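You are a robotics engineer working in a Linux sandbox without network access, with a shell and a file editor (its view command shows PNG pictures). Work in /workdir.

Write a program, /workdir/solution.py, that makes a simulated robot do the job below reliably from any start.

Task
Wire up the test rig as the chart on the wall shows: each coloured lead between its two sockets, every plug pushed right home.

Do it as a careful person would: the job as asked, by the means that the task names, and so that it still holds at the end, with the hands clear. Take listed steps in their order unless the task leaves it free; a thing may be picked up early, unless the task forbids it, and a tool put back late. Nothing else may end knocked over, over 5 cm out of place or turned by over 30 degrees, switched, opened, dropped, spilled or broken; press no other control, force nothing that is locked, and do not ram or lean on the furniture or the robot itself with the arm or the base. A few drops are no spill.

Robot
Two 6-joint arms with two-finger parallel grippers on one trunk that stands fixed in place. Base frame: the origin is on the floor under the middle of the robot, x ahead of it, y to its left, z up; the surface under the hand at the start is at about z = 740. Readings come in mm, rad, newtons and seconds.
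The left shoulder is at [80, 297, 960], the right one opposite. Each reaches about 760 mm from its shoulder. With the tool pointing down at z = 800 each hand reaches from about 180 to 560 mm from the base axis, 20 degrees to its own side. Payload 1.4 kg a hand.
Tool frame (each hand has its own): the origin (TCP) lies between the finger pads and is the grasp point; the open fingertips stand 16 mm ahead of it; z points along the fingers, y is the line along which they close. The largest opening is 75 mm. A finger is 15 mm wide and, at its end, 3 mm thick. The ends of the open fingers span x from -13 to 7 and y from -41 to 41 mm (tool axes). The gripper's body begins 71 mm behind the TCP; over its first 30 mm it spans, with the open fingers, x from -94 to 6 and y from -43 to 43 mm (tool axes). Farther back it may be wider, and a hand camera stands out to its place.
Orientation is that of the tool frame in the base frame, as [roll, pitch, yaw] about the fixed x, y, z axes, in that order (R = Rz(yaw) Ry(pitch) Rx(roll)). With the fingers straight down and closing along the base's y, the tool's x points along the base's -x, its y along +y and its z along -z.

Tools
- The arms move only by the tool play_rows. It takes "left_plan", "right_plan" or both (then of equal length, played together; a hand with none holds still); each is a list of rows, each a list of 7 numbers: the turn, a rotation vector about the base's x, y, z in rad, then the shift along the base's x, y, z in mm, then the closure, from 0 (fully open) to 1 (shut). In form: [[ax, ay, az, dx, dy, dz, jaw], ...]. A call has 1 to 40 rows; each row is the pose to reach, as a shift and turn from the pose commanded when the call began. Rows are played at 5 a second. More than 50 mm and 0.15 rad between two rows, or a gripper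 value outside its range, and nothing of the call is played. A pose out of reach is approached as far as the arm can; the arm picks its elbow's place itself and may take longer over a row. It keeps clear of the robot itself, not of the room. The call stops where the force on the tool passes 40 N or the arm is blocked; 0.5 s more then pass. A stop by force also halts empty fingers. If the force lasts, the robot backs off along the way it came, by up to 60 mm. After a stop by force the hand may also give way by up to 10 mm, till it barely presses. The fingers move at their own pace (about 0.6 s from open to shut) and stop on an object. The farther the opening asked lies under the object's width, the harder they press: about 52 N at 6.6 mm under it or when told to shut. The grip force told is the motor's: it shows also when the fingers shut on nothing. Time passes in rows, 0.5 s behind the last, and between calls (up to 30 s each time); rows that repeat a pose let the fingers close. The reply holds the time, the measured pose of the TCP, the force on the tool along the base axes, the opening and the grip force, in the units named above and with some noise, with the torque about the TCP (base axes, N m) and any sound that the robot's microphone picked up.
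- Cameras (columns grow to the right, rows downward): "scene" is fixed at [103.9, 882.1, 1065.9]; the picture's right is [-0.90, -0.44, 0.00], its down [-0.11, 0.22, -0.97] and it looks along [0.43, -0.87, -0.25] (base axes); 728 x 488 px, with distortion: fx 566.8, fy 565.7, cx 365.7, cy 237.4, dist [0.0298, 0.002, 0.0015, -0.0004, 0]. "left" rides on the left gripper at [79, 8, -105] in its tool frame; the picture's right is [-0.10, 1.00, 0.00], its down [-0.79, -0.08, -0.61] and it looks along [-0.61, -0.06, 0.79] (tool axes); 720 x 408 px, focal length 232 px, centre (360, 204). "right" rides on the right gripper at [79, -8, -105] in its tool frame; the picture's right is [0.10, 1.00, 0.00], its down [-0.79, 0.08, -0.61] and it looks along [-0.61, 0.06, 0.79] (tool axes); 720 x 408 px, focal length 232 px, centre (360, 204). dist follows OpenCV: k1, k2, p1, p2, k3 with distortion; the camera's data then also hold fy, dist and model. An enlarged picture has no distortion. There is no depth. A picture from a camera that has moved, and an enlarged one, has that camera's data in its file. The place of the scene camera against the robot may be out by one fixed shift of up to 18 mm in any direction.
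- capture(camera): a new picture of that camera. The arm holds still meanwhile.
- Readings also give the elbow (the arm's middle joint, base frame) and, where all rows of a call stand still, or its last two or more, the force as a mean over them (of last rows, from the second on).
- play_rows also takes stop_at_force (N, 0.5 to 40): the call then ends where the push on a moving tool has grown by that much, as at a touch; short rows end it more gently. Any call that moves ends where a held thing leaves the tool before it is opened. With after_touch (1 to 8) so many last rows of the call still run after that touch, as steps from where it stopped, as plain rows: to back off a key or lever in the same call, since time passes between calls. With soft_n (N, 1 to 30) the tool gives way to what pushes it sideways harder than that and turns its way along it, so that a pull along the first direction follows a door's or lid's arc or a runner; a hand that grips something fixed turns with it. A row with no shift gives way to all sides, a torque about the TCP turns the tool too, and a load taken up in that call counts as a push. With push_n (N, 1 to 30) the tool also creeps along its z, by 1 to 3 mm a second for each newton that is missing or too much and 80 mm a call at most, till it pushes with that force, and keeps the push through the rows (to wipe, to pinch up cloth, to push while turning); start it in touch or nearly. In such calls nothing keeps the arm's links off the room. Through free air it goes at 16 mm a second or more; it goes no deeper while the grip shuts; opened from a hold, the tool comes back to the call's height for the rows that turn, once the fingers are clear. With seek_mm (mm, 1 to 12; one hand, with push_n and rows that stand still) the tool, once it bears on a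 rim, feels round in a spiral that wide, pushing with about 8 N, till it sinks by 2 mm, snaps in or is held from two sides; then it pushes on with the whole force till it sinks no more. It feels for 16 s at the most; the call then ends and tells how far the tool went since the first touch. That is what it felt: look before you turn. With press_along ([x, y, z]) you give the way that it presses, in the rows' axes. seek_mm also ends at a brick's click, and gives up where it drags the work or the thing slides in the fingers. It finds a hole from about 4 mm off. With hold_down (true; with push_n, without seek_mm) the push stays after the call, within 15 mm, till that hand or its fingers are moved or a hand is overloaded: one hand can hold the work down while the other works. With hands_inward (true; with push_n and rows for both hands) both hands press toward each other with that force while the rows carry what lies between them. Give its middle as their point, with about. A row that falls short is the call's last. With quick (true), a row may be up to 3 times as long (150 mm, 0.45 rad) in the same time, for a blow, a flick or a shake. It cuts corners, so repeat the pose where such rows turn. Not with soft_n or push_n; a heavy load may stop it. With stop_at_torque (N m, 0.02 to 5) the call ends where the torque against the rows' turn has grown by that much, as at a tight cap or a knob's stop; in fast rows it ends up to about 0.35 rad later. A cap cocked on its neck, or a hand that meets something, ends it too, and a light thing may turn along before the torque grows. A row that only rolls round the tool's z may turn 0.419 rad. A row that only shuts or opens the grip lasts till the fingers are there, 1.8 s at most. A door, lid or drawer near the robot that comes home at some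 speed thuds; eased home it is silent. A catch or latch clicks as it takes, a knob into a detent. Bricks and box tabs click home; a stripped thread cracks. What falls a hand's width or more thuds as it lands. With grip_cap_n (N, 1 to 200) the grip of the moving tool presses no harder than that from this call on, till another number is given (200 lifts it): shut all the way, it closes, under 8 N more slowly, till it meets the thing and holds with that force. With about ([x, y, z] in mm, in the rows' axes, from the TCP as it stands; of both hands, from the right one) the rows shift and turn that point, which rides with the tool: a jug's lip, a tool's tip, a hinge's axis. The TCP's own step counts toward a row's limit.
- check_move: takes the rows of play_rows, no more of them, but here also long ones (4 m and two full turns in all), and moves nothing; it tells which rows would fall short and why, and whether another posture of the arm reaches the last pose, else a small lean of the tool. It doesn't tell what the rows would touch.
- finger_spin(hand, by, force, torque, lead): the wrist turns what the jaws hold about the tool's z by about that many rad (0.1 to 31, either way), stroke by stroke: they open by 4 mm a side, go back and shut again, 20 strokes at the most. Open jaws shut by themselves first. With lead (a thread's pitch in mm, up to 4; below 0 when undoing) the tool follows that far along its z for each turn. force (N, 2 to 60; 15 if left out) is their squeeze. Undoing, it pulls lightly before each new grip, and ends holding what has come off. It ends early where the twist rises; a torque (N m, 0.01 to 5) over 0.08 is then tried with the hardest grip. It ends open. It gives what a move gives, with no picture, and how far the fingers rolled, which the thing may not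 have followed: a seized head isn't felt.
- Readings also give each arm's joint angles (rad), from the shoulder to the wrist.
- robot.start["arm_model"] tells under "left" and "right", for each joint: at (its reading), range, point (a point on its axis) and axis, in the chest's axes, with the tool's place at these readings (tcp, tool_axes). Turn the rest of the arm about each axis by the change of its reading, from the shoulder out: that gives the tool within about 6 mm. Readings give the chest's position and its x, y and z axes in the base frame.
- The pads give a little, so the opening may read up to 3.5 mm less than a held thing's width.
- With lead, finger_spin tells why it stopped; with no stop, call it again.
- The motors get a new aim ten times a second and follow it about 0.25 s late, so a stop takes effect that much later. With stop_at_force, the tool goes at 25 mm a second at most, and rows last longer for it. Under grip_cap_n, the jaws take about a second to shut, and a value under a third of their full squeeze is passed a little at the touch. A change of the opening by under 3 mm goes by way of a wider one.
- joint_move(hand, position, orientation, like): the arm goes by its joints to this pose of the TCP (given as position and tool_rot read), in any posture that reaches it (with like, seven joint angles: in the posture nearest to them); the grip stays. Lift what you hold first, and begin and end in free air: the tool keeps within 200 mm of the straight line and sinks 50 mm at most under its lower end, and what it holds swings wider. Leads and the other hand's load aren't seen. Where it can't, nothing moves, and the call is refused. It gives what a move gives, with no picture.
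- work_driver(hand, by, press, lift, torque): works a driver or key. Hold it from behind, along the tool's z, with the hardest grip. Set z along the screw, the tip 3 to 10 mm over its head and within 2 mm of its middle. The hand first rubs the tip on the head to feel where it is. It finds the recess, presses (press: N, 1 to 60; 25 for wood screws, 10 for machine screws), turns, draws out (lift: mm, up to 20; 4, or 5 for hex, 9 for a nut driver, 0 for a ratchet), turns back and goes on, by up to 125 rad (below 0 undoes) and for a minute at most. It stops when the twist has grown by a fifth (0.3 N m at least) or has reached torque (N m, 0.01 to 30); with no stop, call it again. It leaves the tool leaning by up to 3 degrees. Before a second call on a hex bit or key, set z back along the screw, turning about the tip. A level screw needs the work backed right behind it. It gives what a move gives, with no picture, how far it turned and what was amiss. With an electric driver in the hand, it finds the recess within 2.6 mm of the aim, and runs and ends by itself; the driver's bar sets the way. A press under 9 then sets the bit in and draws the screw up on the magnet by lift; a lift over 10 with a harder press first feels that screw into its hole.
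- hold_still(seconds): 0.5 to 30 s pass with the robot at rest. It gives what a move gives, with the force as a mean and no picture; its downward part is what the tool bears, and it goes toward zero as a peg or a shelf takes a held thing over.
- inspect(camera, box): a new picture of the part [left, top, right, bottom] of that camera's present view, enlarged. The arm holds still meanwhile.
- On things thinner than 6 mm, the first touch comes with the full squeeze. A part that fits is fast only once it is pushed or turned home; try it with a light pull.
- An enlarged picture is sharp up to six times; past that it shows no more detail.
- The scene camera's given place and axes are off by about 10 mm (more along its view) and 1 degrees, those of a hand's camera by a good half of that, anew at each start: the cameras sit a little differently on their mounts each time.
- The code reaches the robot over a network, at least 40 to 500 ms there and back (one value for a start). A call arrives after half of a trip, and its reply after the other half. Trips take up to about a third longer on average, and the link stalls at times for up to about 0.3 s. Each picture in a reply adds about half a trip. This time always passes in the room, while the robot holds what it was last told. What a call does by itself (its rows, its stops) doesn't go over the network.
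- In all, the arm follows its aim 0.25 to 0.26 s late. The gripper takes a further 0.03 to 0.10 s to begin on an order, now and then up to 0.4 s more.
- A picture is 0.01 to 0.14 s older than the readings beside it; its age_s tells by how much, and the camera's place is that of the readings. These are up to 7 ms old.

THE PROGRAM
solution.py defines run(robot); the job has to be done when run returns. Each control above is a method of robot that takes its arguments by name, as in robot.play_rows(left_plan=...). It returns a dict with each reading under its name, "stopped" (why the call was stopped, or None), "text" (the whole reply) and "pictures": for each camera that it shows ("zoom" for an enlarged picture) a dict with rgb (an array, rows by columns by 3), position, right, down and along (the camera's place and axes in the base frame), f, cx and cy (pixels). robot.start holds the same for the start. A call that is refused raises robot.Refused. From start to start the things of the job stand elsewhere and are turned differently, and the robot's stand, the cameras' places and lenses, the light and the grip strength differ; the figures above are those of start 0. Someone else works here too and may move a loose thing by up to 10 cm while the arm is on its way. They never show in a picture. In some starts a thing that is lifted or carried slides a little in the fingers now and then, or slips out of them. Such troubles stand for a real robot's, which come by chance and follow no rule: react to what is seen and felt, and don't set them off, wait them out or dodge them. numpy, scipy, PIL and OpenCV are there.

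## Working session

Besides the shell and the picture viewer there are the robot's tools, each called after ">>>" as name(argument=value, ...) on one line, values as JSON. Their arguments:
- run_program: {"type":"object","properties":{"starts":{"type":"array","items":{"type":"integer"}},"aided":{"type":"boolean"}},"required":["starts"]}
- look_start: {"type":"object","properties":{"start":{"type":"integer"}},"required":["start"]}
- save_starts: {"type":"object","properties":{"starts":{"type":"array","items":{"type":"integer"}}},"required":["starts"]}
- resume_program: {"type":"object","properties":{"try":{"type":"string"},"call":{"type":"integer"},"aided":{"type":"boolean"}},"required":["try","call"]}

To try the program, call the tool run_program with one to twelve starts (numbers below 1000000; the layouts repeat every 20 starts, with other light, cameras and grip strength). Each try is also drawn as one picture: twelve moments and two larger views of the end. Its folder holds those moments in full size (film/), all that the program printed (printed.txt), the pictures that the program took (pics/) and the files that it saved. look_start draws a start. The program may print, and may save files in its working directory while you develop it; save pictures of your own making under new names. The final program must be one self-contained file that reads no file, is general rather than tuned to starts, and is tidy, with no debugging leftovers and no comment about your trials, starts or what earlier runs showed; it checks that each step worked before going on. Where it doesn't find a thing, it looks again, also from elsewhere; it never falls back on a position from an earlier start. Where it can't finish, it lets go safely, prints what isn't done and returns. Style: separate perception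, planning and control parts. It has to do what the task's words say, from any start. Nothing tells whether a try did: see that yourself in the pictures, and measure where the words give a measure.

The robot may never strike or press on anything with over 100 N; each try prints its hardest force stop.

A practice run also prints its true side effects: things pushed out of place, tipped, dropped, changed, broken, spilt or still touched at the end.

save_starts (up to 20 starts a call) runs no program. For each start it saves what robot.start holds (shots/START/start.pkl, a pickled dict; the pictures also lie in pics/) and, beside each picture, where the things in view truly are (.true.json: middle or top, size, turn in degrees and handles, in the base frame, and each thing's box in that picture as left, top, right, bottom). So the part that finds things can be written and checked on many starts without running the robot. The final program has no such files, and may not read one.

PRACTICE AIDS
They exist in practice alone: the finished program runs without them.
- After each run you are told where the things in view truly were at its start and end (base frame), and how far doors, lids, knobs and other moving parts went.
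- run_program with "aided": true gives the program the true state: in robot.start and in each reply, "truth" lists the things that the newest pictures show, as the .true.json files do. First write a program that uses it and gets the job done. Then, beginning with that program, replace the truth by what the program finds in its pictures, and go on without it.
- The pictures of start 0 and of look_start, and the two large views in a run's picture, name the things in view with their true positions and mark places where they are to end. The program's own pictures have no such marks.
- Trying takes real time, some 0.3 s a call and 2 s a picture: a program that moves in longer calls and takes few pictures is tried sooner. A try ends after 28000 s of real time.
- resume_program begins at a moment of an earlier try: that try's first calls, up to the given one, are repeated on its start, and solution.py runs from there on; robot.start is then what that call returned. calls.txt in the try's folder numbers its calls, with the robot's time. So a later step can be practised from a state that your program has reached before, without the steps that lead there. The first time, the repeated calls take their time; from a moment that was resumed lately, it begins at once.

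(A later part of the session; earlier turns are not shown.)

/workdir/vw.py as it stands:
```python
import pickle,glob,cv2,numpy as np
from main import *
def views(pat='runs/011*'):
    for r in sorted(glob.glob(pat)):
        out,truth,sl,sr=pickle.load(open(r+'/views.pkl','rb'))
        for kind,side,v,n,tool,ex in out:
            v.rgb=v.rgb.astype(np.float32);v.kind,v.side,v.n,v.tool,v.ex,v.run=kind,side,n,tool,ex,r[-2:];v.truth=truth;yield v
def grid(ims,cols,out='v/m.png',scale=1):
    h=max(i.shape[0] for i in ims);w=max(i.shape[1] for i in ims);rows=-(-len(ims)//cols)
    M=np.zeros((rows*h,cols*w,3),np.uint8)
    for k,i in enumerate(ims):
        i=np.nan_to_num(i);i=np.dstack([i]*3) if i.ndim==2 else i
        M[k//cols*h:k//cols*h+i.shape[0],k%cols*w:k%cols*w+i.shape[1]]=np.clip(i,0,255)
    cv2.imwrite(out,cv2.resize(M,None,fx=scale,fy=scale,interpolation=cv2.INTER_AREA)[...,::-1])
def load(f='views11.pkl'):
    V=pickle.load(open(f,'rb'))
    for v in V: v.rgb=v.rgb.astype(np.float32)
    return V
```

```bash
cd /workdir; cat src/e_chart.py src/f_held.py src/g_plan.py src/h_arm.py
```

```text
# ----------------------------------------------------------------------------------------------
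# Perception: the chart
# ----------------------------------------------------------------------------------------------

WALL = front_sheet(320.0, -460.0, 500.0, 200.0, 1.0, x=140.0)
INK_HUES = {"red": 355.0, "orange": 24.0, "yellow": 50.0, "green": 140.0, "blue": 218.0}


def chart_dots(chart):
    """Row and column of the dots that stand for the sockets, in the rig's order, or None."""
    radius = np.hypot(*(np.indices((15, 15)) - 7))
    ring, disc = (radius > 5) & (radius < 7), radius < 3.5
    light = np.log(chart.mean(2) + 20)
    contrast = cv2.filter2D(np.nan_to_num(light, nan=np.nanmean(light)), -1, ring / ring.sum() - disc / disc.sum())
    near = cv2.dilate(np.minimum(contrast, 0.15), np.ones((5, 7)))
    box_numbers = [number for number, box in enumerate(BOXES.values()) for _ in box[3]]
    places = np.arange(len(SOCKETS)) + box_numbers
    best, dots = 0.0, None
    for pitch, slope in itertools.product(np.arange(21.0, 27.0, 0.15), np.arange(-0.04, 0.041, 0.005)):
        offsets = np.rint(np.outer(places * pitch, [slope, 1])).astype(int)
        offsets -= offsets.min(0)
        rows, columns = near.shape - offsets.max(0)
        score = sum(near[r:r + rows, c:c + columns] for r, c in offsets)
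        score += 0.1 * sum(contrast[r:r + rows, c:c + columns] for r, c in offsets)
        if score.max() > best:
            best, dots = score.max(), offsets + np.unravel_index(score.argmax(), score.shape)
    if dots is None or dots.min() < 12 or (near[tuple(dots.T)] > 0.08).sum() < len(dots) - 2:
        return None
    return np.array([dot - 3 + np.unravel_index(contrast[dot[0] - 3:dot[0] + 4, dot[1] - 3:dot[1] + 4].argmax(), (7, 7))
                     for dot in dots])


def ink(profile):
    """The colour of the wire in the middle of a profile across it, or None if there is none."""
    paper = np.median(np.r_[profile[:4], profile[-4:]], axis=0)
    wire = profile[len(profile) // 2 - 3:len(profile) // 2 + 4].mean(0) / paper
    if np.ptp(wire) > 0.1:
        hue = cv2.cvtColor(np.float32([[wire]]), cv2.COLOR_RGB2HSV)[0, 0, 0]
        return min(INK_HUES, key=lambda name: abs(wrap(np.radians(hue - INK_HUES[name]))))
    return "black" if wire.mean() < 0.72 else "white" if wire.mean() < 0.955 else None


def read_chart(view):
    """For each lead's colour, the numbers of its two sockets; None if the chart can't be read."""
    chart = view.flatten(WALL)
    dots = chart_dots(chart) if np.isfinite(chart).any() else None
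    if dots is None:
        return None
    wiring = {}
    for socket, (row, column) in enumerate(dots):
        patch = chart[row + 17:row + 22, column - 11:column + 12]
        if patch.shape[:2] != (5, 23) or np.isnan(patch).any():
            return None
        wiring.setdefault(ink(patch.mean(0)), []).append(socket)
    wiring.pop(None, None)
    return wiring if all(len(wiring.get(colour, ())) == 2 for colour in COLOURS) else None


def colour_steps(view, inner, outer, own):
    """How clearly the plug's own colour ends between each inner point and its outer one (0 to 1)."""
    inside, outside = (tint(view.sample(view.project(points)), own) for points in (inner, outer))
    step = np.linalg.norm(inside - outside, axis=-1)
    foreign = [np.linalg.norm(side * np.float32([1, 1, 0.25]), axis=-1) for side in (inside, outside)]
    return np.nan_to_num(np.tanh(step / 0.2) * (0.6 + 0.4 * np.tanh((foreign[1] - foreign[0]) / 0.1)), nan=0.2)


def held_plug(view, frame):
    """Find how a plug sits between the fingers, from its front upper and its rear lower edge.

    Returns its frame and how clearly both edges show (0 to 1).
    """
    own = np.nanmedian(view.sample(view.project(apply(frame, [[(x, y, z) for x, z in ((-14, 4), (-14, -2), (-8, 6))
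                                                               for y in np.linspace(-4, 4, 9)]])))[0], axis=0)
    lifts = np.arange(-10, 10.1, 0.2)

    def edge(x, z, ys):
        points = np.array([[(x, y, z + lift) for y in ys] for lift in lifts])
        out = Z * 0.5 * np.sign(z)
        return colour_steps(view, apply(frame, points - out), apply(frame, points + out), own)

    front = np.sort(edge(BODY[0] - 1, BODY[2], np.linspace(-4, 4, 12)), axis=1)[:, :9].mean(1)
    corners = [edge(1 - BODY[0], -BODY[2], side * np.linspace(3, 4.6, 4)).mean(1) for side in (-1, 1)]
    rear = 0.6 * np.max(corners, axis=0) + 0.4 * np.min(corners, axis=0)
    front, rear = (ndimage.gaussian_filter1d(profile, 1.5) for profile in (front, rear))
    unlikely = 0.03 * (np.abs(lifts[:, None]) + np.abs(lifts) + np.abs(lifts[:, None] - lifts))
    i, k = np.unravel_index((front[:, None] + rear - unlikely).argmax(), unlikely.shape)
    pitch = np.arctan2(lifts[i] - lifts[k], 2 * BODY[0] - 2)
    return frame @ pose(turn(-Y * pitch), Z * (lifts[i] + lifts[k]) / 2), min(front[i], rear[k])


# ----------------------------------------------------------------------------------------------
# Planning
# ----------------------------------------------------------------------------------------------

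FINGERS_DOWN = np.diag([-1.0, 1.0, -1.0])
TILT = np.radians(40.0)                          # the fingers lean forward, so the palm clears the boxes
PICK_OPENING = 24.0
TRAVEL_HEIGHT, HOVER_HEIGHT = 115.0, 65.0
PIN_TIP = X * (BODY[0] + PIN_LENGTH)
CAMERA_HOUSING = [(x, y, z) for x in (60, 105) for y in (-30, 30) for z in (-90, -130)]


def hand_pose(position, yaw, tilt):
    """A tool pose whose fingers point down, tilted forward and then turned about the vertical."""
    return pose(turn(Z * yaw) @ turn(-Y * tilt) @ FINGERS_DOWN, position)


def shifted(matrix, shift):
    return pose(matrix[:3, :3], matrix[:3, 3] + shift)


def at_height(matrix, height):
    return shifted(matrix, Z * (height - matrix[2, 3]))


def in_socket(socket, gap=0.0):
    """The frame of a plug on a socket's axis, that far from home."""
    return pose(position=SOCKETS[socket] - X * (BODY[0] + gap))


def grasp(tilt, reverse=False):
    """The tool's pose in a plug's frame, with the fingertips level with the plug's underside."""
    back = 7.0 + FINGERTIP[2] * np.sin(tilt)
    height = FINGERTIP[2] * np.cos(tilt) + FINGERTIP[0] * abs(np.sin(tilt)) + 0.8 - BODY[2]
    return level_frame((0, 0, 0), np.pi * reverse) @ hand_pose((-back, 0, height), 0, tilt)


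def hand_points():
    corners = [np.array(part, float) for part in finger_parts(PICK_OPENING) + [PALM, CAMERA_HOUSING]]
    return np.concatenate([((part + part[:, None]) / 2).reshape(-1, 3) for part in corners])


def clear_of_rig(tool, plugged=()):
    """Whether the hand keeps clear of the bench, the boxes with their knobs and these sockets' plugs."""
    x, y, z = apply(tool, hand_points()).T
    hits = z < -2
    for middle, width, top, _ in BOXES.values():
        hits |= (np.abs(y - middle) < width / 2 + 5) & (((x > -5) & (z < top + 5)) | ((x > 10) & (z < 110)))
    for socket in plugged:
        hits |= (x > -40) & (np.abs(y - SOCKETS[socket, 1]) < 8) & (np.abs(z - SOCKET_HEIGHT) < 8)
    return not hits.any()


def can_pick(arm, frame, hold, plugged):
    tool = frame @ hold
    return clear_of_rig(tool, plugged) and arm.reaches(tool, at_height(tool, TRAVEL_HEIGHT))


def can_insert(arm, socket, hold):
    tool = in_socket(socket) @ hold
    return clear_of_rig(tool) and arm.reaches(shifted(tool, 10 * X), at_height(shifted(tool, -30 * X), TRAVEL_HEIGHT))


def strain(arm, frame):
    """How far an arm has to reach across, to prefer the nearer arm."""
    return max(0.0, 100.0 - arm.outward * apply(arm.calibration.rig(), frame[:3, 3])[1])


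@dataclass
class Errand:
    """An arm takes a plug with a hold and brings it to a socket, or else to a spot on the bench."""
    arm: object
    plug: Plug
    hold: np.ndarray
    socket: int = None
    spot: np.ndarray = None


def direct_errand(arms, plug, socket, plugged):
    """How one arm can bring the plug to the socket, or None."""
    for tilt in np.radians([40.0, 32.0, 24.0]):
        hold = grasp(tilt)
        able = [arm for arm in arms if can_insert(arm, socket, hold) and can_pick(arm, plug.frame, hold, plugged)]
        if able:
            arm = min(able, key=lambda arm: strain(arm, plug.frame) + strain(arm, in_socket(socket)))
            return Errand(arm, plug, hold, socket)
    return None


def clutter(litter, frame):
    """How much lies on the bench where a plug and the fingers round it would be."""
    area = np.array([[(x, y, 0) for x in np.arange(-30, 29, 3) for y in np.arange(-18, 19, 3)]], float)
    return on_bench(litter, apply(frame, area), 0.15).mean()


def relay_errand(arms, plug, socket, plugged, litter):
    """How an arm can lay the plug down where it is easier to bring to the socket, or None."""
    hold = grasp(TILT)
    finisher = min(arms, key=lambda arm: strain(arm, in_socket(socket)))
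    spots = [level_frame((x, y, BODY[2]), yaw) for x in np.arange(-60, -241, -20) for y in np.arange(-440, 300, 10)
             for yaw in np.radians([0, -25, 25, -50, 50, -100, 100])]
    costs = [clutter(litter, spot) * 1500 + 60 * abs(Plug("", spot).yaw) + strain(finisher, spot)
             + 0.3 * np.linalg.norm(spot[:3, 3] - plug.place) for spot in spots]
    takes = [(arm, grasp(tilt, reverse)) for reverse in (False, True) for tilt in np.radians([40.0, 25.0, 10.0])
             for arm in arms if can_pick(arm, plug.frame, grasp(tilt, reverse), plugged)]
    second_best = None
    for i in np.argsort(costs)[:600]:
        for arm, take in takes:
            if can_pick(arm, spots[i], take, plugged):
                errand = Errand(arm, plug, take, spot=spots[i])
                if can_pick(finisher, spots[i], hold, plugged):
                    return errand
                second_best = second_best or errand
    return second_best


def next_socket(plugs, sockets):
    """The plug and the socket that are nearest to each other."""
    return min(itertools.product(plugs, sockets), key=lambda pair: abs(pair[0].place[1] - SOCKETS[pair[1], 1]))


def lead_order(wiring, lying):
    """The order in which finished leads come to lie over the fewest plugs that are still to be taken."""
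    def covered(first, second):
        ys = SOCKETS[wiring[first], 1]
        return sum(np.clip(min(plug.place[1] - ys.min(), ys.max() - plug.place[1]) / 40 + 1, 0, 1)
                   for plug in lying[second])

    costs = {pair: covered(*pair) for pair in itertools.permutations(wiring, 2)}
    return min(itertools.permutations(wiring),
               key=lambda order: sum(costs[pair] for pair in itertools.combinations(order, 2)))


# ----------------------------------------------------------------------------------------------
# Control: one arm
# ----------------------------------------------------------------------------------------------

def given_camera(picture):
    axes = np.transpose([picture["right"], picture["down"], picture["along"]])
    return pose(Rotation.from_matrix(axes).as_matrix(), picture["position"])


def eased_line(stops, pace):
    """Poses along straight lines through the stops, at most `pace` apart and closer near the ends."""
    steps = [difference(b, a) for a, b in zip(stops, stops[1:])]
    lengths = np.cumsum([0] + [max(np.linalg.norm(s[:3]), 330 * np.linalg.norm(s[3:]), 1e-3) for s in steps])
    left, poses = 0.0, []
    while left < lengths[-1]:
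        place = lengths[-1] - left
        i = min(np.searchsorted(lengths, place), len(steps)) - 1
        poses.append(nudged(stops[i], steps[i] * (place - lengths[i]) / (lengths[i + 1] - lengths[i])))
        left += min(pace, 3.0 + 0.8 * left, 10.0 + 0.4 * place)
    return poses[::-1]


class Friction:
    """How far each joint's command has to lead for the joint to move: bias + band * direction."""

    def __init__(self):
        self.state = np.c_[np.zeros(6), np.radians([0.4, 1.2, 1.2, 0.9, 0.7, 0.9])]
        self.covariance = np.tile(np.diag(np.radians([0.5, 0.3]) ** 2), (6, 1, 1))

    def lead(self, direction):
        return self.state[:, 0] + self.state[:, 1] * direction

    def forget(self, bias, band):
        self.covariance[:, 0, 0] += bias ** 2
        self.covariance[:, 1, 1] += band ** 2

    def learn(self, direction, lead):
        for j in np.flatnonzero(np.abs(direction) == 1):
            seen = np.array([1.0, direction[j]])
            gain = self.covariance[j] @ seen / (seen @ self.covariance[j] @ seen + np.radians(0.07) ** 2)
            self.state[j] += gain * (lead[j] - self.state[j] @ seen)
            self.covariance[j] -= np.outer(gain, seen @ self.covariance[j])
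        self.state[:, 1] = np.clip(self.state[:, 1], 0.002, 0.06)


class Arm:
    """Moves a hand to poses in the rig frame, and takes its pictures."""

    STIFFNESS = np.array([80.0, 80.0, 80.0, 10.0, 10.0, 10.0]) * 1000      # N mm per rad

    def __init__(self, robot, side):
        self.robot, self.side = robot, side
        self.outward = 1 if side == "left" else -1
        self.chain = Chain(robot.start, side)
        self.friction = Friction()
        self.command, self.command_known = self.read(robot.start), True
        self.jaw = 0.0
        self.whole_picture = robot.start["pictures"][side]
        self.calibration = Calibration(self.chain, inverse(self.command) @ given_camera(self.whole_picture))

    def read(self, reply):
        """Take in a reply's readings; returns the tool's pose as read."""
        def reading(name):
            return np.array(reply[f"{self.side}_{name}"], float)

        tool = pose(Rotation.from_euler("xyz", reading("tool_rot")).as_matrix(), reading("position"))
        coarse = reading("joint angles")[Chain.JOINTS]
        fine = self.chain.solve(tool, coarse)
        self.joints = coarse if fine is None or np.abs(fine - coarse).max() > 0.1 else fine
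        self.opening = float(reading("grip_width"))
        return tool

    @property
    def tool(self):
        return self.calibration.tool(self.joints)

    def from_base(self, tool):
        return inverse(self.calibration.rig()) @ tool

    def reaches(self, *goals):
        """Whether the hand can work at all these poses."""
        joints = self.chain.home
        for goal in goals:
            joints = self.calibration.joints_for(goal, joints)
            if joints is None or self.chain.slack(joints) < 0.08 or joints[2] < 0.8:
                return False
        return True

    def snap(self, box=None):
        """A picture from the hand's camera, placed as well as the calibration can tell."""
        if box is None:
            picture = self.robot.capture(camera=self.side)["pictures"][self.side]
        else:
            picture = self.robot.inspect(camera=self.side, box=[int(round(v)) for v in box])["pictures"]["zoom"]
        self.calibration.moved_to(self.joints)
        view = View(picture, self.calibration.mount())
        view.hidden = cover(view, finger_parts(self.opening) + [PALM], picture["f"] / 100)
        view.camera = self.calibration.camera(self.joints)
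        return view

    def zoom(self, points, width):
        """An enlarged picture, so many pixels wide or more, of where these points should be."""
        view = View(self.whole_picture, self.calibration.camera(self.joints))
        size, pixels = np.array(view.rgb.shape[1::-1]), view.project(np.reshape(points, (-1, 3)))
        half = size / 2 * min(1.0, max(width / size[0], *np.ptp(pixels, axis=0) / size))
        middle = np.clip((pixels.min(0) + pixels.max(0)) / 2, half, size - half)
        return self.snap([*middle - half, *middle + half])

    def joint_path(self, poses):
        path = [self.joints]
        for goal in poses:
            joints = self.calibration.joints_for(goal, path[-1])
            if joints is not None and self.chain.slack(joints) > 0:
                path.append(joints)
            elif goal is poses[-1]:
                raise Trouble(f"the {self.side} arm does not reach {goal[:3, 3].round()}")
        return path[1:]

    def lead(self, path):
        """The aims that make the joints follow a path despite friction, and their last directions."""
        direction, before, aims = np.zeros(6), self.joints, []
        for joints in path:
            turning = np.abs(joints - before) > 2e-4
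            direction = np.where(turning, np.sign(joints - before), direction)
            before = np.where(turning, joints, before)
            aims.append(joints + self.friction.lead(direction))
        return aims, direction

    def play(self, aims, opening=None, **options):
        """Send the joints' aims as rows. Returns whether all of them were played."""
        self.jaw = self.jaw if opening is None else 1 - opening / FULL_OPENING
        poses = [self.command]
        for aim in aims:
            last = poses[-1]
            step = difference(self.chain.forward(aim)[0], last)
            parts = int(max(np.linalg.norm(step[:3]) / 49, np.linalg.norm(step[3:]) / 0.147)) + 1
            poses += [nudged(last, step * (k + 1) / parts) for k in range(parts)]
        for first in range(1, len(poses), 40):
            batch = poses[first:first + 40]
            rows = [[*np.roll(difference(goal, self.command), 3).tolist(), float(self.jaw)] for goal in batch]
            reply = self.robot.play_rows(**{f"{self.side}_plan": rows}, **options)
            self.command, tool = batch[-1], self.read(reply)
            if reply["stopped"] or "out of reach" in reply["text"]:
                self.command, self.command_known = tool, False
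                return False
        return True

    def move(self, *goals, pace=40.0, opening=None, touching=False):
        """Go through the goals along straight lines, `pace` mm a row, and end gently."""
        path = self.joint_path(eased_line([self.tool, *goals], pace))
        aims, direction = self.lead(path)
        travel = np.abs(path[-1] - self.joints).max()
        if not self.play(aims + aims[-1:], opening):
            raise Trouble(f"the {self.side} arm was stopped on its way")
        self.friction.forget(0.0005 + 0.008 * min(travel, 0.5), 0.0005)
        if touching:
            return
        if self.command_known:
            self.friction.learn(direction, aims[-1] - self.joints)
        else:
            self.command = self.chain.forward(self.joints + self.friction.lead(direction))[0]
            self.command_known = True
            self.friction.forget(0.004, 0.0)

    def settle(self, goal, point, tolerance, **options):
        """Move to a goal, and again until a point that rides with the tool is in place."""
        for _ in range(3):
            self.move(goal, **options)
            if np.abs(apply(self.tool, point) - apply(goal, point)).max() < tolerance:
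                break

    def push(self, poses, forces, point):
        """Follow the poses, one a row, while a point that rides with the tool pushes along x.

        Each joint's aim leads by what its share of the force bends it, so the wrist keeps its angle.
        """
        path = self.joint_path(poses)
        aims, _ = self.lead(path)
        for aim, joints, force in zip(aims, path, forces):
            tool, jacobian = self.chain.forward(joints)
            along = force * self.calibration.rig()[:3, 0]
            aim += jacobian.T @ np.r_[along, np.cross(tool[:3, :3] @ point, along)] / self.STIFFNESS
        return self.play(aims)

    def grip(self, opening):
        """Open or shut the fingers, with the joints at ease."""
        self.play([self.joints + self.friction.lead(0)] * 3, opening)
```

```bash
cd /workdir; cat src/k_job.py dev.py sv.py t9.py
```

```text
# ----------------------------------------------------------------------------------------------
# Control: getting to know the place
# ----------------------------------------------------------------------------------------------

def calibrate_camera(arm):
    """Find how the hand's camera sits on its mount, from the fingertips before unlike backgrounds."""
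    views = []
    for x, y, z, tilt in ((300, 280, 950, 0), (400, 240, 930, 55), (330, 200, 930, -5), (380, 330, 980, 70),
                          (300, 380, 900, 10)):
        arm.move(arm.from_base(hand_pose((x, y * arm.outward, z), 0, np.radians(tilt))), opening=FULL_OPENING)
        view = arm.snap((240, 130, 480, 266))
        view.camera, view.hidden[:] = arm.calibration.given_mount, False
        views.append(view)
        marks = fingertip_marks(views) if len(views) > 1 else None
        if marks:
            arm.calibration.take_fingertips(view, marks)
            return
    raise Trouble(f"the {arm.side} camera does not show its fingertips")


def locate(arm, view, panel, keep=True):
    """Put a picture's camera right by the print on the rig. Returns whether that worked."""
    expected = view.camera
    for reach in (15.0, 3.0):
        marks = panel.marks(view, reach)
        if len(marks.points) < 8:
            view.camera = expected
            return False
        arm.calibration.take_rig(view, marks, keep and reach < 5)
    return True


def locate_by_shape(arm, view, panel):
    """Fit a picture's camera to the rings and edges; if they fit, remember the print."""
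    arm.calibration.take_rig(view, ring_marks(view), keep=False)
    rings = ring_marks(view)
    marks = rings + edge_marks(view)
    arm.calibration.take_rig(view, marks, keep=False)
    shown = np.isfinite(view.sample(view.project(SOCKETS[:, None] + np.outer((-14, 0, 14), Y)))).all((1, 2)).sum()
    if (np.abs(rings.misses(view)) < 3).sum() / 2 < max(5, 0.85 * shown):
        return False
    arm.calibration.take_rig(view, marks)
    panel.learn(view)
    return True


def find_rig(arm, panel, middle):
    """Find the rig, looking first from before this y of the base frame."""
    calibration = arm.calibration
    for x, aside, z, tilt in ((370, 0, 890, 32), (350, -80, 870, 36), (330, 70, 900, 30), (400, -40, 850, 38)):
        arm.move(arm.from_base(hand_pose((x, middle + aside * arm.outward, z), 0, np.radians(tilt))))
        view, state = arm.snap(), calibration.state.copy()
        view.camera = calibration.rig() @ view.camera
        marks = find_socket_row(view)
        if marks:
            calibration.state[1] = np.median(view.hit(marks.pixels, 0, state[0])[:, 1] - marks.points[:, 1])
            calibration.take_rig(view, marks, keep=False)
            if locate_by_shape(arm, view, panel):
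                return
        calibration.state = state
    raise Trouble(f"the {arm.side} camera does not find the rig")


def survey(arm, panel, middle):
    """Calibrate an arm on the rig, and learn the print on its half from close by."""
    calibrate_camera(arm)
    find_rig(arm, panel, middle)
    for y, z in ((170, 110), (0, 80)) if arm.outward > 0 else ((-340, 110), (-200, 80)):
        arm.move(within_reach(arm, hand_pose((-90, y, z), 0, np.radians(36))))
        view = arm.snap()
        locate(arm, view, panel, keep=False)
        locate_by_shape(arm, view, panel)


def within_reach(arm, goal):
    """The goal, moved toward the arm's own side and away from its shoulder as far as need be."""
    for shift in sorted(itertools.product(range(0, 121, 30), range(0, 400, 20)), key=np.linalg.norm):
        moved = shifted(goal, [shift[0], shift[1] * arm.outward, 0])
        if arm.reaches(moved) and clear_of_rig(moved):
            return moved
    raise Trouble(f"the {arm.side} arm does not get near {goal[:3, 3].round()}")


# ----------------------------------------------------------------------------------------------
# Control: the job
# ----------------------------------------------------------------------------------------------

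class Job:
    def __init__(self, robot):
        self.arms = [Arm(robot, side) for side in ("left", "right")]
        self.busy = None                         # the one arm that is over the bench
        self.panel = Panel()
        self.wiring = {}                         # colour -> its two sockets
        self.plugged = set()                     # sockets whose plugs were seen to be home
        self.lying = {colour: [] for colour in COLOURS}
        self.litter = np.full(BENCH.shape, np.nan, np.float32)

    def open_sockets(self, colour):
        return [socket for socket in self.wiring[colour] if socket not in self.plugged]

    # -- getting about --

    def travel(self, arm, goal, opening=None):
        """Go to a goal by way of a height that clears all leads."""
        self.use(arm)
        here = arm.tool
        step = difference(goal, here)
        near = np.linalg.norm(step[:2]) < 40 and np.linalg.norm(step[3:]) < 0.5
        ways = [] if near else [at_height(end, TRAVEL_HEIGHT) for end in (here, goal) if end[2, 3] < TRAVEL_HEIGHT]
        arm.move(*ways, goal, opening=opening)

    def park(self, arm):
        rest = arm.from_base(hand_pose((260, 470 * arm.outward, 970), 0.6 * arm.outward, np.radians(15)))
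        arm.move(shifted(at_height(arm.tool, max(arm.tool[2, 3], 180)), -30 * X), rest)

    def use(self, arm):
        if self.busy not in (None, arm):
            self.park(self.busy)
        self.busy = arm

    def nearest_arm(self, frame):
        return min(self.arms, key=lambda arm: strain(arm, frame))

    # -- looking --

    def look(self, arm):
        view = arm.snap()
        locate(arm, view, self.panel)
        return view

    def note(self, view, colours):
        """Bring up to date what is known of the bench."""
        likes = likeness(view)
        points = BENCH.point(*np.indices(BENCH.shape))
        seen = view.sample(view.project(points), sum(likes.values()))
        self.litter = np.where(shows_bench(view, points), seen > 0.6, self.litter).astype(np.float32)
        for colour in colours:
            def whole(plug):
                return shows_bench(view, apply(plug.frame, np.outer((-24, 0, 18), X))).all()

            found = lying_plugs(view, colour, likes[colour])
            plugs = [plug for plug in found if whole(plug)] + [plug for plug in self.lying[colour] if not whole(plug)]
            plugs += [plug for plug in found if not whole(plug)]
            self.lying[colour] = []
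            for plug in plugs:
                if all(np.linalg.norm(plug.place - other.place) > 20 for other in self.lying[colour]):
                    self.lying[colour].append(plug)
            del self.lying[colour][len(self.open_sockets(colour)):]
        return likes

    def overview(self, arm, x, y, colours):
        self.travel(arm, within_reach(arm, hand_pose((x, y, 190), 0, np.radians(10))), PICK_OPENING)
        self.note(self.look(arm), colours)

    def search(self, colour):
        """Look over the bench until a plug of this colour is found."""
        for x in (-150, -230, -90):
            ys = sorted((170, 0, -180, -360), key=lambda y: abs(y - self.busy.tool[1, 3]))
            for y in ys:
                self.overview(self.nearest_arm(level_frame((x, y, 0), 0)), x, y, [colour])
                if self.lying[colour]:
                    return
        raise Trouble(f"no {colour} plug is to be seen")

    def read_wiring(self, arm):
        for x, y, z, tilt in ((-70, -40, 350, 70), (-120, 0, 370, 72), (-60, -80, 330, 78)):
            self.travel(arm, within_reach(arm, hand_pose((x, y, z), 0, np.radians(tilt))), PICK_OPENING)
            self.wiring = read_chart(arm.zoom([(140, 230, 350), (140, -380, 350)], 360))
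            if self.wiring:
                return
        raise Trouble("the chart can't be read")

    # -- handling a plug --

    def pick(self, errand):
        """Take a close look at the plug and grasp it. Returns its frame in the tool's."""
        arm, plug, colour = errand.arm, errand.plug, errand.plug.colour
        self.travel(arm, at_height(plug.frame @ errand.hold, HOVER_HEIGHT), PICK_OPENING)
        self.note(self.look(arm), [colour])
        near = [seen for seen in self.lying[colour] if seen is not plug
                and np.linalg.norm(seen.place - plug.place) < 18 and abs(wrap(seen.yaw - plug.yaw)) < 0.4]
        if not near:
            return None
        view = arm.zoom(near[0].place, 240)
        frame, share = fit_plug([(view, likeness(view)[colour])], near[0].frame, (5, 5, 1e-3, 1e-3, 1e-3, 0.2))
        goal = frame @ errand.hold
        arm.settle(shifted(goal, 15 * Z), FINGERTIP * Z, 1.5)
        arm.move(shifted(goal, -1.0 * Z), pace=5, touching=True)
        held = centred(inverse(arm.tool) @ frame)
        arm.grip(0)
        self.lying[colour].remove(near[0])
        if not 9.0 < arm.opening < 12.8:
            width = arm.opening
            self.release(arm)
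            raise Trouble(f"the fingers shut to {width:.1f} mm on a {colour} plug")
        return held

    def release(self, arm):
        arm.grip(PICK_OPENING - 2)
        arm.move(shifted(arm.tool, 40 * Z), pace=15)

    def lay_down(self, arm, held, spot, colour):
        goal = spot @ inverse(held)
        self.travel(arm, shifted(goal, 15 * Z))
        arm.move(shifted(goal, 0.5 * Z), pace=5, touching=True)
        self.lying[colour].insert(0, Plug(colour, spot))
        self.release(arm)

    def measure_held(self, arm, held, colour):
        view = arm.zoom(apply(arm.tool @ held, np.zeros(3)), 160)
        return held

    def insert(self, arm, held, socket, colour):
        self.travel(arm, in_socket(socket, PIN_LENGTH + 14) @ inverse(held))
        self.look(arm)
        if arm.opening < 8:
            raise Trouble(f"the {colour} plug slipped out of the fingers")
        held = self.measure_held(arm, held, colour)
        tip = apply(held, PIN_TIP)
        for dy, dz in [(0, 0), (0, 2), (0, -2), (2, 0), (-2, 0), (0, 4), (0, -4), (2, 2.5), (-2, -2.5), (-2, 2.5), (2, -2.5)]:
            def goal(gap):
                return shifted(in_socket(socket, gap), (0, dy, dz)) @ inverse(held)

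            arm.settle(goal(PIN_LENGTH + 4), tip, 0.8, pace=8)
            gaps = PIN_LENGTH - np.array([-2.5, -1, 0.5, 2, 3.5, 5, 6, 6, 6, 6, 6])
            arm.push([goal(gap) for gap in gaps], [0, 0, 0, 2, 4, 6, 8, 8, 8, 4, 0], tip)
            if apply(arm.tool, tip)[0] > 3.0:
                break
        else:
            arm.move(goal(PIN_LENGTH + 14), pace=8)
            raise Trouble(f"the {colour} plug does not find {SOCKET_NAMES[socket]}")
        self.push_home(arm, held)
        self.release(arm)

    def push_home(self, arm, held):
        tip, start = apply(held, PIN_TIP), arm.tool
        rest = PIN_LENGTH - apply(start, tip)[0]
        forces = np.array([6, 11, 16, 20, 24, 27, 29, 29, 29, 20, 10, 0, 0])
        arm.push([shifted(start, X * rest * min(1, (k + 1) / 6)) for k in range(len(forces))], forces, tip)

    def gap_at(self, arm, socket, colour):
        """Look at a socket from above. Returns how far its plug is from home, or None if it has none."""
        self.travel(arm, within_reach(arm, hand_pose((-55, SOCKETS[socket, 1], 110), 0, np.radians(22))))
        self.note(self.look(arm), [colour])
        view = arm.zoom(in_socket(socket)[:3, 3], 180)
        return 0.0

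    def wire(self, colour):
        for _ in range(12):
            sockets = self.open_sockets(colour)
            if not sockets:
                return
            try:
                if not self.lying[colour]:
                    self.search(colour)
                plug, socket = next_socket(self.lying[colour], sockets)
                errand = (direct_errand(self.arms, plug, socket, self.plugged)
                          or relay_errand(self.arms, plug, socket, self.plugged, self.litter))
                if errand is None:
                    raise Trouble(f"no arm can take the {colour} plug")
                held = self.pick(errand)
                if held is None:
                    continue
                if errand.socket is None:
                    self.lay_down(errand.arm, held, errand.spot, colour)
                    continue
                self.insert(errand.arm, held, socket, colour)
                self.plugged.add(socket)
                self.gap_at(errand.arm, socket, colour)
            except Trouble as trouble:
                print(trouble)
                if self.busy.jaw > 0.9:
                    self.release(self.busy)

    def prepare(self):
        left, right = self.arms
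        self.use(left)
        survey(left, self.panel, 210)
        self.park(right)
        self.read_wiring(left)
        self.overview(left, -150, 90, COLOURS)
        self.use(right)
        survey(right, self.panel, min(-90, apply(left.calibration.rig(), (0, -220, 0))[1]))
        self.overview(right, -150, -250, COLOURS)

    def run(self):
        self.prepare()
        for colour in lead_order(self.wiring, self.lying):
            self.wire(colour)
        self.park(self.busy)


def run(robot):
    Job(robot).run()
"""development wrapper: logs a trace, saves views and checkpoints"""
import sys,time,pickle,traceback,functools,io
sys.path.insert(0,'/workdir')
import numpy as np, main
from main import *
from devlib import Log,keep,restore
np.set_printoptions(precision=1,suppress=True,linewidth=200)
class Dev:
    def __init__(s,robot,offset=0):
        s.robot=Log(robot);s.robot.n=offset;s.views=[];s.stack=[];s.f=open('trace.txt','w');s.ck=0;s.t0=time.time();s.npic=0
        d=s
        def wrap_(cls,name,after=None,before=None,show=True):
            f=getattr(cls,name)
            @functools.wraps(f)
            def g(*a,**k):
                d.stack.append(name)
                if before: before(*a,**k)
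                try: r=f(*a,**k)
                except Trouble as e:
                    if not getattr(e,'said',0): d.say('TROUBLE',e);e.said=1
                    raise
                finally: d.stack.pop()
                if after: after(r,*a,**k)
                return r
            setattr(cls,name,g)
        s.wrap=wrap_
        def snapped(v,arm,box=None):
            d.views.append(dict(n=d.robot.n,view=v,stack=tuple(d.stack),side=arm.side,zoom=box is not None,arm=arm,tool=arm.tool,opening=arm.opening,info=dict(d.info),truth=d.robot.last.get('truth'),k=d.npic,rig=arm.calibration.rig(),mount=arm.calibration.mount()));d.npic+=1
            for e in d.views[-5:-4]: e['view']=d.slim(e['view'])
        s.info={}
        wrap_(Arm,'snap',snapped)
        def played(r,arm,*a,**k):
            if not r: d.say('STOP',d.robot.last['stopped'],d.robot.last['text'].split('time_s')[0][:200])
            snd=[l for l in d.robot.last['text'].split('\n') if 'sound' in l.lower() or 'heard' in l.lower()]
            if snd: d.say('SOUND',snd)
        wrap_(Arm,'play',played)
        def pushed(r,arm,poses,forces,point): d.say(' push',max(forces),'tip',apply(arm.tool,point)-[0,SOCKETS[d.info['socket'],1],42],'w',arm.opening,'F',np.array(d.robot.last[arm.side+'_contact_force']))
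        def prepush(arm,poses,forces,point):
            if max(forces)<15: d.say(' before',apply(arm.tool,point)-[0,SOCKETS[d.info['socket'],1],42])
        wrap_(Arm,'push',pushed,prepush)
        def prepick(job,e):
            d.info=dict(colour=e.plug.colour,socket=e.socket);d.say('PICK',e.arm.side,e.plug.colour,e.plug.place[:2],round(np.degrees(e.plug.yaw)),'->',e.socket if e.spot is None else (e.spot[:2,3],round(np.degrees(Plug('',e.spot).yaw))))
        def picked(r,job,e):
            d.info['held']=r;d.say(' held',None if r is None else (difference(r,inverse(e.hold))*[1,1,1,57,57,57]),'w',e.arm.opening)
        wrap_(Job,'pick',picked,prepick)
        def prewire(job,colour):
            d.ck+=1;keep_(job,f'ck{d.robot.n}');d.say('WIRE',colour)
        def keep_(job,name):
            class P(pickle.Pickler):
                def persistent_id(s,o): return 'robot' if o is d.robot else None
            with open(name+'.ck','wb') as f: P(f).dump(job)
        wrap_(Job,'wire',None,prewire)
        for n in 'insert measure_held gap_at overview lay_down read_wiring look push_home search'.split():
            if hasattr(Job,n): wrap_(Job,n)
        for n in ('locate','locate_by_shape'):
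            wrap_(main,n,lambda r,*a,n=n,**k:r or d.say(' ',n,'FAILED',d.stack))
        wrap_(main,'fit_plug',lambda r,v,fr,*a,**k:d.say(' fit',d.stack[-1],(inverse(fr)@r[0])[:3,3],np.degrees(turn_vector((inverse(fr)@r[0])[:3,:3])),'share %.2f'%r[1]))
        wrap_(main,'lead_order',lambda r,*a:d.say('ORDER',r,{c:[(int(p.place[0]),int(p.place[1])) for p in ps] for c,ps in a[1].items()}))
    def slim(s,v):
        return dict(camera=v.camera,lens=v.lens,hidden=np.packbits(v.hidden)) if not isinstance(v,dict) else v
    def say(s,*a): print(s.robot.n,'%.0fs'%s.robot.last['time_s'],*a,file=s.f,flush=True)
    def finish(s):
        for e in s.views: e['view']=s.slim(e['view']);e.pop('arm')
        pickle.dump(s.views,open('views.pkl','wb'));s.robot.save();s.say('END real %.0f'%(time.time()-s.t0))
def go(robot,body=None,ck=None,offset=0):
    d=Dev(robot,offset)
    try:
        job=Job(d.robot) if ck is None else restore(ck,d.robot)
        body(job,d) if body else job.run()
    except Exception: d.say(traceback.format_exc());print(traceback.format_exc()[-600:])
    finally: d.finish()
"""sv.py RUN COLS SCALE calls... -> v/m.png ; load(run) -> entries with rebuilt Views"""
import sys,glob,os,pickle,cv2,numpy as np
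from main import *
from vw import grid
np.set_printoptions(precision=1,suppress=True,linewidth=200)
def load(run):
    run=run if run.startswith('runs') else 'runs/'+run
    E=pickle.load(open(run+'/views.pkl','rb'))
    files=sorted(glob.glob(run+'/pics/*.png'),key=lambda f:int(os.path.basename(f).split('_')[0]))
    for e,f in zip(E,files[len(files)-len(E):]): e['file']=f;e['run']=run[5:]
    return E
def view(e):
    v=View.__new__(View);v.rgb=cv2.imread(e['file'])[...,::-1].astype(np.float32);d=e['view']
    v.camera,v.lens=d['camera'],d['lens'];v.hidden=np.unpackbits(d['hidden'])[:v.rgb[...,0].size].reshape(v.rgb.shape[:2])>0
    return v
def label(im,t):
    im=np.ascontiguousarray(im);cv2.putText(im,t,(4,14),0,.5,(0,0,0),3);cv2.putText(im,t,(4,14),0,.5,(255,255,0),1);return im
if __name__=='__main__':
    E=load(sys.argv[1]);want=[]
    for a in sys.argv[4:]:
        lo,_,hi=a.partition('-');want+=[e for e in E if int(lo)<=e['n']<=int(hi or lo)]
    grid([label(view(e).rgb[::-1,::-1][(60 if not e['zoom'] else 0):],'%d %s'%(e['n'],'/'.join(e['stack'][1:-1]))) for e in want],int(sys.argv[2]),'v/m.png',float(sys.argv[3]))
from sv import *
ims=[]
def edges(v,im,fr,col):
    for x,z in((13,6),(-13,-6)):
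        for p in v.project(apply(fr,[(x,y,z) for y in np.linspace(-5,5,8)])): cv2.circle(im,tuple(int(round(x*16)) for x in p),14,col,-1,8,4)
for run in sys.argv[1:]:
  for e in load(run):
    if 'measure_held' in e['stack'] and e['zoom']:
        v=view(e);im=v.rgb.copy();f0=e['tool']@e['info']['held'];fr,q=held_plug(v,f0);edges(v,im,fr,(0,255,255))
        d=inverse(f0)@fr;c=v.project(f0[:3,3]).astype(int)
        ims.append(label(im[max(c[1]-100,0):c[1]+110,c[0]-85:c[0]+85][::-1,::-1],'%d %.1f %.0f q%.2f'%(e['n'],apply(d,PIN_TIP)[2],np.degrees(np.arcsin(d[2,0])),q)))
grid(ims[:48],8,'v/m.png',1)
ims=[]
for run in sys.argv[1:]:
  for e in load(run):
    if 'gap_at' in e['stack'] and e['zoom']:
        v=view(e);im=v.rgb.copy();f0=in_socket(e['info']['socket']);c=v.project(f0[:3,3]).astype(int)
        from t6 import draw;draw(v,im,f0)
        ims.append(label(im[max(c[1]-110,0):c[1]+100,max(c[0]-85,0):c[0]+85][::-1,::-1],'%d'%e['n']))
if ims: grid(ims[:48],8,'v/b.png',1)
```

```bash
cd /workdir; ls runs; ls runs/012*; cat devlib.py; cat runs/012*0/trace.txt | head -150 | cut -c1-170
```

```text
002_start0
003_start0
004_start1
004_start10
004_start12
004_start17
004_start18
004_start2
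004_start3
004_start4
004_start5
004_start9
005_start0
005_start2
006_start0
007_start0
008_start0
009_start0
010_start0
010_start2
010_start3
011_start21
011_start23
011_start26
011_start27
011_start28
011_start31
011_start33
011_start34
012_start0
012_start3
runs/012_start0:
calls.txt
ck118.ck
ck160.ck
ck238.ck
ck28.ck
ck294.ck
ck315.ck
ck69.ck
film
film.png
log.pkl
pics
printed.txt
solution.py
trace.txt
views.pkl

runs/012_start3:
calls.txt
ck118.ck
ck174.ck
ck213.ck
ck234.ck
ck246.ck
ck28.ck
ck69.ck
film
film.png
log.pkl
pics
printed.txt
solution.py
trace.txt
views.pkl
import numpy as np, pickle, time
from scipy.spatial.transform import Rotation as Rot
np.set_printoptions(precision=2,suppress=True,linewidth=200)
DOWN=np.diag([-1.,1,-1])
def ori(yaw,tilt,roll=0):
    return (Rot.from_euler('z',yaw,degrees=True)*Rot.from_euler('x',roll,degrees=True)*Rot.from_euler('y',-tilt,degrees=True)).as_matrix()@DOWN
class Log:
    """wraps robot, logs all replies (without pixels)"""
    def __init__(s,robot):
        s.r=robot; s.start=robot.start; s.Refused=robot.Refused; s.n=0; s.log=[s.strip('start',{},robot.start)]; s.last=dict(robot.start)
    def strip(s,name,kw,r):
        d={k:v for k,v in r.items() if k!='pictures'}
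        d['pictures']={c:{a:b for a,b in p.items() if a!='rgb'} for c,p in r.get('pictures',{}).items()}
        return dict(n=s.n,name=name,kw=kw,r=d)
    def __getattr__(s,name):
        f=getattr(s.r,name)
        def g(**kw):
            s.n+=1
            r=f(**kw); s.log.append(s.strip(name,kw,r)); s.last.update({k:v for k,v in r.items() if k!='pictures'}); return r
        return g
    def save(s): pickle.dump(s.log,open('log.pkl','wb'))
class Arm:
    def __init__(s,robot,h):
        s.robot=robot;s.h=h;s.jaw=0.
        s.cp,s.cR=s.p,s.R
    @property
    def p(s): return np.array(s.robot.last[s.h+'_position'])
    @property
    def R(s): return Rot.from_euler('xyz',s.robot.last[s.h+'_tool_rot']).as_matrix()
    @property
    def F(s): return np.array(s.robot.last[s.h+'_contact_force'])
    def rel(s,d,w=(0,0,0),jaw=None,step=35,hold=0,n=None,**kw):
        d=np.array(d,float);w=np.array(w,float)
        if jaw is not None: s.jaw=jaw
        if n is None: n=int(max(1,np.ceil(np.linalg.norm(d)/step),np.ceil(np.linalg.norm(w)/.11)))
        rows=[[*map(float,w*i/n),*map(float,d*i/n),s.jaw] for i in range(1,n+1)]
        rows+=[rows[-1]]*hold
        r=s.robot.play_rows(**{s.h+'_plan':rows},**kw)
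        s.cp=s.cp+d;s.cR=Rot.from_rotvec(w).as_matrix()@s.cR
        if r['stopped']: print('stopped',r['stopped'])
        return r
    def cmd(s,p,R,**kw):
        return s.rel(np.array(p)-s.cp,Rot.from_matrix(R@s.cR.T).as_rotvec(),**kw)
    def go(s,p,R,**kw):
        return s.rel(np.array(p)-s.p,Rot.from_matrix(R@s.R.T).as_rotvec(),**kw)
    def err(s): return s.p-s.cp, np.degrees(Rot.from_matrix(s.R@s.cR.T).as_rotvec())
def both(L,Rr,pl,pr,hold=2):
    D=[(np.array(p,float)-a.cp,Rot.from_matrix(R@a.cR.T).as_rotvec()) for a,(p,R) in ((L,pl),(Rr,pr))]
    n=int(max(max(np.ceil(np.linalg.norm(d)/45),np.ceil(np.linalg.norm(w)/.14),1) for d,w in D))
    pl_={}
    for a,(d,w) in zip((L,Rr),D):
        rows=[[*map(float,w*i/n),*map(float,d*i/n),a.jaw] for i in range(1,n+1)]
        pl_[a.h+'_plan']=rows+[rows[-1]]*hold
        a.cp=a.cp+d;a.cR=Rot.from_rotvec(w).as_matrix()@a.cR
    r=L.robot.play_rows(**pl_)
    if r['stopped']: print('stopped',r['stopped'])

def keep(name,robot,*objs):
    """pickle objs (arms, panel, ...) without the robot"""
    import io
    class P(pickle.Pickler):
        def persistent_id(s,o): return 'robot' if o is robot else None
    with open(name+'.ck','wb') as f: P(f).dump(objs)
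    print('CHECKPOINT',name,'call',robot.n)
def restore(path,robot):
    class U(pickle.Unpickler):
        def persistent_load(s,i): return robot
    return U(open(path,'rb')).load()
8 13s   locate_by_shape FAILED []
28 52s ORDER ('black', 'yellow', 'orange', 'blue', 'white', 'green', 'red') {'green': [(-60, 204), (-84, 170)], 'red': [(-136, 60), (-126, 100)], 'white': [(-54, -16), (-
28 52s WIRE black
28 52s PICK left black [-76. -76.] 23 -> 3
32 62s  fit pick [-7.5  0.7 -0. ] [-0.   0.  -3.9] share 1.00
36 70s  held [ 0.1 -0.   0.2  0.   0.1  0. ] w 10.8
42 78s  before [-3.2 -1.6  0.4]
43 81s  push 8 tip [ 6.7 -0.   0.3] w 10.8 F [-4.2 -1.2  3.1]
44 84s STOP stopped in row 11 (left hand): the arm was blocked; the commanded pose is now the measured one 
44 84s SOUND ['heard: snap']
44 84s  push 29 tip [14.8 -1.5  3.7] w 10.8 F [ 1.2  0.2 -1.6]
49 89s PICK left black [ -58. -110.] -53 -> 1
52 94s  fit pick [-6.6 -0.7 -0. ] [-0.   0.   2.8] share 0.67
57 103s  held [-1.6  0.   1.4  0.  -0.4  0. ] w 10.8
62 110s  before [-3.4  0.5  0.3]
63 114s  push 8 tip [ 7.8 -1.2  0.4] w 10.8 F [-4.3 -1.1  2. ]
64 116s STOP stopped in row 10 (left hand): the arm was blocked; the commanded pose is now the measured one 
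64 116s SOUND ['heard: snap']
64 116s  push 29 tip [16.4 -2.8  3.2] w 10.8 F [-0.3  0.6  0.3]
69 122s WIRE yellow
69 122s PICK left yellow [-110. -234.] -7 -> 10
72 127s  fit pick [-6.   0.2 -0. ] [-0.   0.   0.2] share 0.94
76 135s  held [-0.1 -0.   1.3  0.  -0.   0. ] w 10.8
82 142s  before [-4.9 -0.6 -0.9]
83 145s  push 8 tip [8.5 0.8 0.1] w 10.8 F [-3.   1.7  3.2]
84 148s STOP stopped in row 11 (left hand): the arm was blocked; the commanded pose is now the measured one 
84 148s SOUND ['heard: snap']
84 148s  push 29 tip [15.9  1.7  1.7] w 10.8 F [-1.9  1.   1.4]
89 154s PICK left yellow [-102. -276.] -15 -> 7
92 157s  fit pick [-3.9 -2.  -0. ] [ 0.   0.  -1.7] share 0.96
97 167s  held [-0.5 -0.   0.9  0.   0.   0. ] w 10.8
101 173s  before [-3.6  0.2 -0.5]
102 176s  push 8 tip [-0.  -2.  -7.6] w 10.8 F [-3.8  1.3  1.2]
105 180s  before [-7.4 -0.3 -0.8]
106 183s  push 8 tip [ 0.4 -2.8 -2.4] w 10.8 F [-4.8  0.7  1.3]
107 184s  before [-3.9 -0.7 -1.4]
108 187s  push 8 tip [ 0.4 -2.6 -7. ] w 10.8 F [-3.3  0.5  1.8]
111 191s  before [-4.2  2.   0. ]
112 194s  push 8 tip [ 9.3  2.4 -0. ] w 10.8 F [-4.8  0.8  4.5]
113 197s STOP stopped in row 9 (left hand): the force on the tool passed its limit at 40 N (the readings are from after the stop); the commanded pose is now the measured 
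113 197s SOUND ['heard: snap']
113 197s  push 29 tip [16.6  3.4  2.6] w 10.8 F [-3.9 -1.7  3.6]
118 202s WIRE orange
118 202s PICK left orange [-134. -182.] 7 -> 12
121 206s  fit pick [-7.  -0.1 -0. ] [-0.   0.  -1.3] share 0.94
125 214s  held [-1.  -0.   1.8  0.  -0.1  0. ] w 10.8
131 222s  before [-5.9  1.7 -3.3]
132 225s  push 8 tip [ 8.7 -1.1  0.3] w 10.8 F [-2.6  4.3  0.6]
133 229s SOUND ['heard: snap']
133 229s  push 29 tip [15.  -0.6  0.3] w 10.8 F [-5.5  3.5  3.6]
138 235s PICK left orange [-142. -146.] 15 -> 8
140 239s  held None w 23.7
140 239s PICK left orange [-128. -144.] 60 -> 8
143 243s  fit pick [-7.6 -0.  -0. ] [0.  0.  1.8] share 1.00
147 250s  held [ 0.9 -0.   0.3  0.   0.1  0. ] w 10.8
153 260s  before [ 0.5 -2.7  8.1]
154 263s  push 8 tip [ 9.2 -0.1 -0.9] w 10.8 F [-4.2  0.3  3.3]
155 266s STOP stopped in row 10 (left hand): the arm was blocked; the commanded pose is now the measured one 
155 266s SOUND ['heard: snap']
155 266s  push 29 tip [16.6  0.6  0.8] w 10.8 F [-3.9  0.1  3.3]
160 271s WIRE blue
160 271s PICK right blue [ -84. -340.] -15 -> 14
164 281s  fit pick [ 0.6  0.1 -0. ] [-0.   0.   0.4] share 0.96
167 287s  held [0.1 0.  0.6 0.  0.2 0. ] w 10.8
173 295s  before [-5.8  0.1 -1.6]
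174 298s  push 8 tip [ 8.1 -0.3  0.1] w 10.8 F [-4.2 -1.   2. ]
175 301s STOP stopped in row 11 (right hand): the arm was blocked; the commanded pose is now the measured one 
175 301s SOUND ['heard: snap']
175 301s  push 29 tip [15.4 -1.   2. ] w 10.8 F [-1.3 -0.5  1.5]
180 306s PICK right blue [ -56. -410.] -15 -> (array([ -60., -140.]), 0)
183 312s  fit pick [-2.  -0.3 -0. ] [0.  0.  0.4] share 0.81
186 318s  held [-0.9  0.   1.6  0.  -0.3  0. ] w 10.8
190 327s PICK left blue [ -60. -140.] 0 -> 9
193 337s  held None w 23.7
193 337s PICK left blue [ -58. -132.] 75 -> 9
196 342s  fit pick [-2.8 -1.2 -0. ] [0.  0.  6.4] share 0.38
201 352s  held [-0.1 -0.   0.1  0.  -0.   0. ] w 11.1
207 361s  before [-3.3 -0.4 -0.1]
208 364s  push 8 tip [-0.9  1.  -5. ] w 11.1 F [-3.9  1.2  0.4]
211 368s  before [-6.7  1.7 -0.9]
212 371s  push 8 tip [-0.7  2.2 -1.7] w 11.1 F [-4.8  1.4  0.6]
215 374s  before [-7.   2.1 -6.3]
216 377s  push 8 tip [-0.4  2.8 -4.2] w 11.1 F [-2.6 -0.1  0.8]
219 381s  before [-4.1  1.4 -0.4]
220 384s  push 8 tip [-0.9  2.5 -1.3] w 11.1 F [-3.4  0.1  0.2]
223 388s  before [-3.7 -3.4  0. ]
224 391s  push 8 tip [-0.8 -1.9 -2.1] w 11.1 F [-4.3  0.8  1.5]
227 394s  before [-4.3 -0.6  4.1]
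228 397s  push 8 tip [2.1 0.2 2.6] w 11.1 F [-4.5  1.4  1.3]
231 401s  before [ 0.5 -0.9  1. ]
232 404s  push 8 tip [ 6.1 -0.2  1.4] w 11.1 F [-5.4  0.7  4.2]
233 407s STOP stopped in row 11 (left hand): the arm was blocked; the commanded pose is now the measured one 
233 407s SOUND ['heard: snap']
233 407s  push 29 tip [14.   0.7  2.8] w 11.1 F [ 0.  -0.6  1.9]
238 413s WIRE white
238 413s PICK left white [-54. -16.] 0 -> 13
241 416s  fit pick [-3.6  1.   0. ] [ 0.  -0.  -0.5] share 0.88
245 424s  held [-5.1 -0.   4.1  0.  -0.5  0. ] w 10.8
251 433s  before [-6.3  2.3 -3.8]
252 436s  push 8 tip [ 9.8 -0.5  0.1] w 10.8 F [-3.8  2.6  1.8]
253 440s SOUND ['heard: snap']
253 440s  push 29 tip [15.5 -0.3  0.1] w 10.8 F [ 0.3 -1.7  3.6]
258 447s PICK left white [-66. -14.] 53 -> (array([-100., -350.]), 0)
261 453s  fit pick [-6.5 -0.9 -0. ] [-0.   0.   3.5] share 0.92
266 462s  held [1.4 0.  0.9 0.  0.2 0. ] w 10.8
270 471s PICK right white [-100. -350.] 0 -> 15
273 481s  held None w 23.7
273 481s PICK right white [ -86. -350.] -53 -> 15
276 486s  fit pick [-6.1  1.  -0. ] [-0.   0.  -3.9] share 0.70
281 494s  held [ 1.4 -0.   1.7  0.   0.1  0. ] w 11.1
287 504s  before [-2.2  1.9  2.9]
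288 507s  push 8 tip [6.8 0.2 1.6] w 11.1 F [-4.  -1.3  1.5]
289 509s STOP stopped in row 10 (right hand): the arm was blocked; the commanded pose is now the measured one 
289 509s  push 29 tip [12.2 -0.5  2.9] w 11.1 F [-2.5  0.4  1. ]
294 515s WIRE green
294 515s PICK left green [-84. 170.] -38 -> 6
298 525s  fit pick [-6.   0.3 -0. ] [0.  0.  2.9] share 0.96
303 534s  held [ 2.9 -0.   3.1  0.   0.7  0. ] w 10.8
307 542s STOP stopped in row 18 (left hand): the arm was blocked; the commanded pose is now the measured one 
307 542s TROUBLE the left arm was stopped on its way
309 546s PICK left green [-50. 200.] -30 -> 6
311 550s  held None w 22.8
311 550s PICK left green [-26.  98.] 0 -> 6
313 555s  held None w 24.0
313 555s PICK left green [-26.  98.] 0 -> 6
315 558s  held None w 24.0
315 558s WIRE red
315 558s PICK left red [-136.   60.] -7 -> 4
318 572s  fit pick [-0.6  0.4 -0. ] [-0.   0.  -1.4] share 0.85
323 581s  held [-4.2 -0.   3.3  0.   0.   0. ] w 10.8
329 590s  before [-0.8 -2.2  2.4]
330 593s  push 8 tip [8.6 0.5 0.8] w 10.8 F [-6.  -0.2  3.1]
331 596s STOP stopped in row 9 (left hand): the force on the tool passed its limit at 40 N (the readings are from after the stop); the commanded pose is now the measured 
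331 596s SOUND ['heard: snap']
331 596s  push 29 tip [13.  -0.2  0.4] w 10.8 F [-2.2  0.   2.6]
338 606s PICK left red [-122.   96.] 0 -> 0
341 609s  fit pick [-9.6  3.6 -0. ] [-0.  -0.   1.7] share 0.65
346 618s  held [ 2.9 -0.  -0.9  0.  -0.3  0. ] w 10.8
352 627s  before [-0.9 -4.3  0.4]
353 630s  push 8 tip [ 9.7 -1.2  0.6] w 10.8 F [-4.8 -2.6 -0.9]
354 632s STOP stopped in row 7 (left hand): the force on the tool passed its limit at 40 N (the readings are from after the stop); the commanded pose is now the measured 
354 632s SOUND ['heard: snap']
354 632s  push 29 tip [12.1 -2.3  0.1] w 10.8 F [-1.5 -0.4  1.7]
360 643s END real 1155
```

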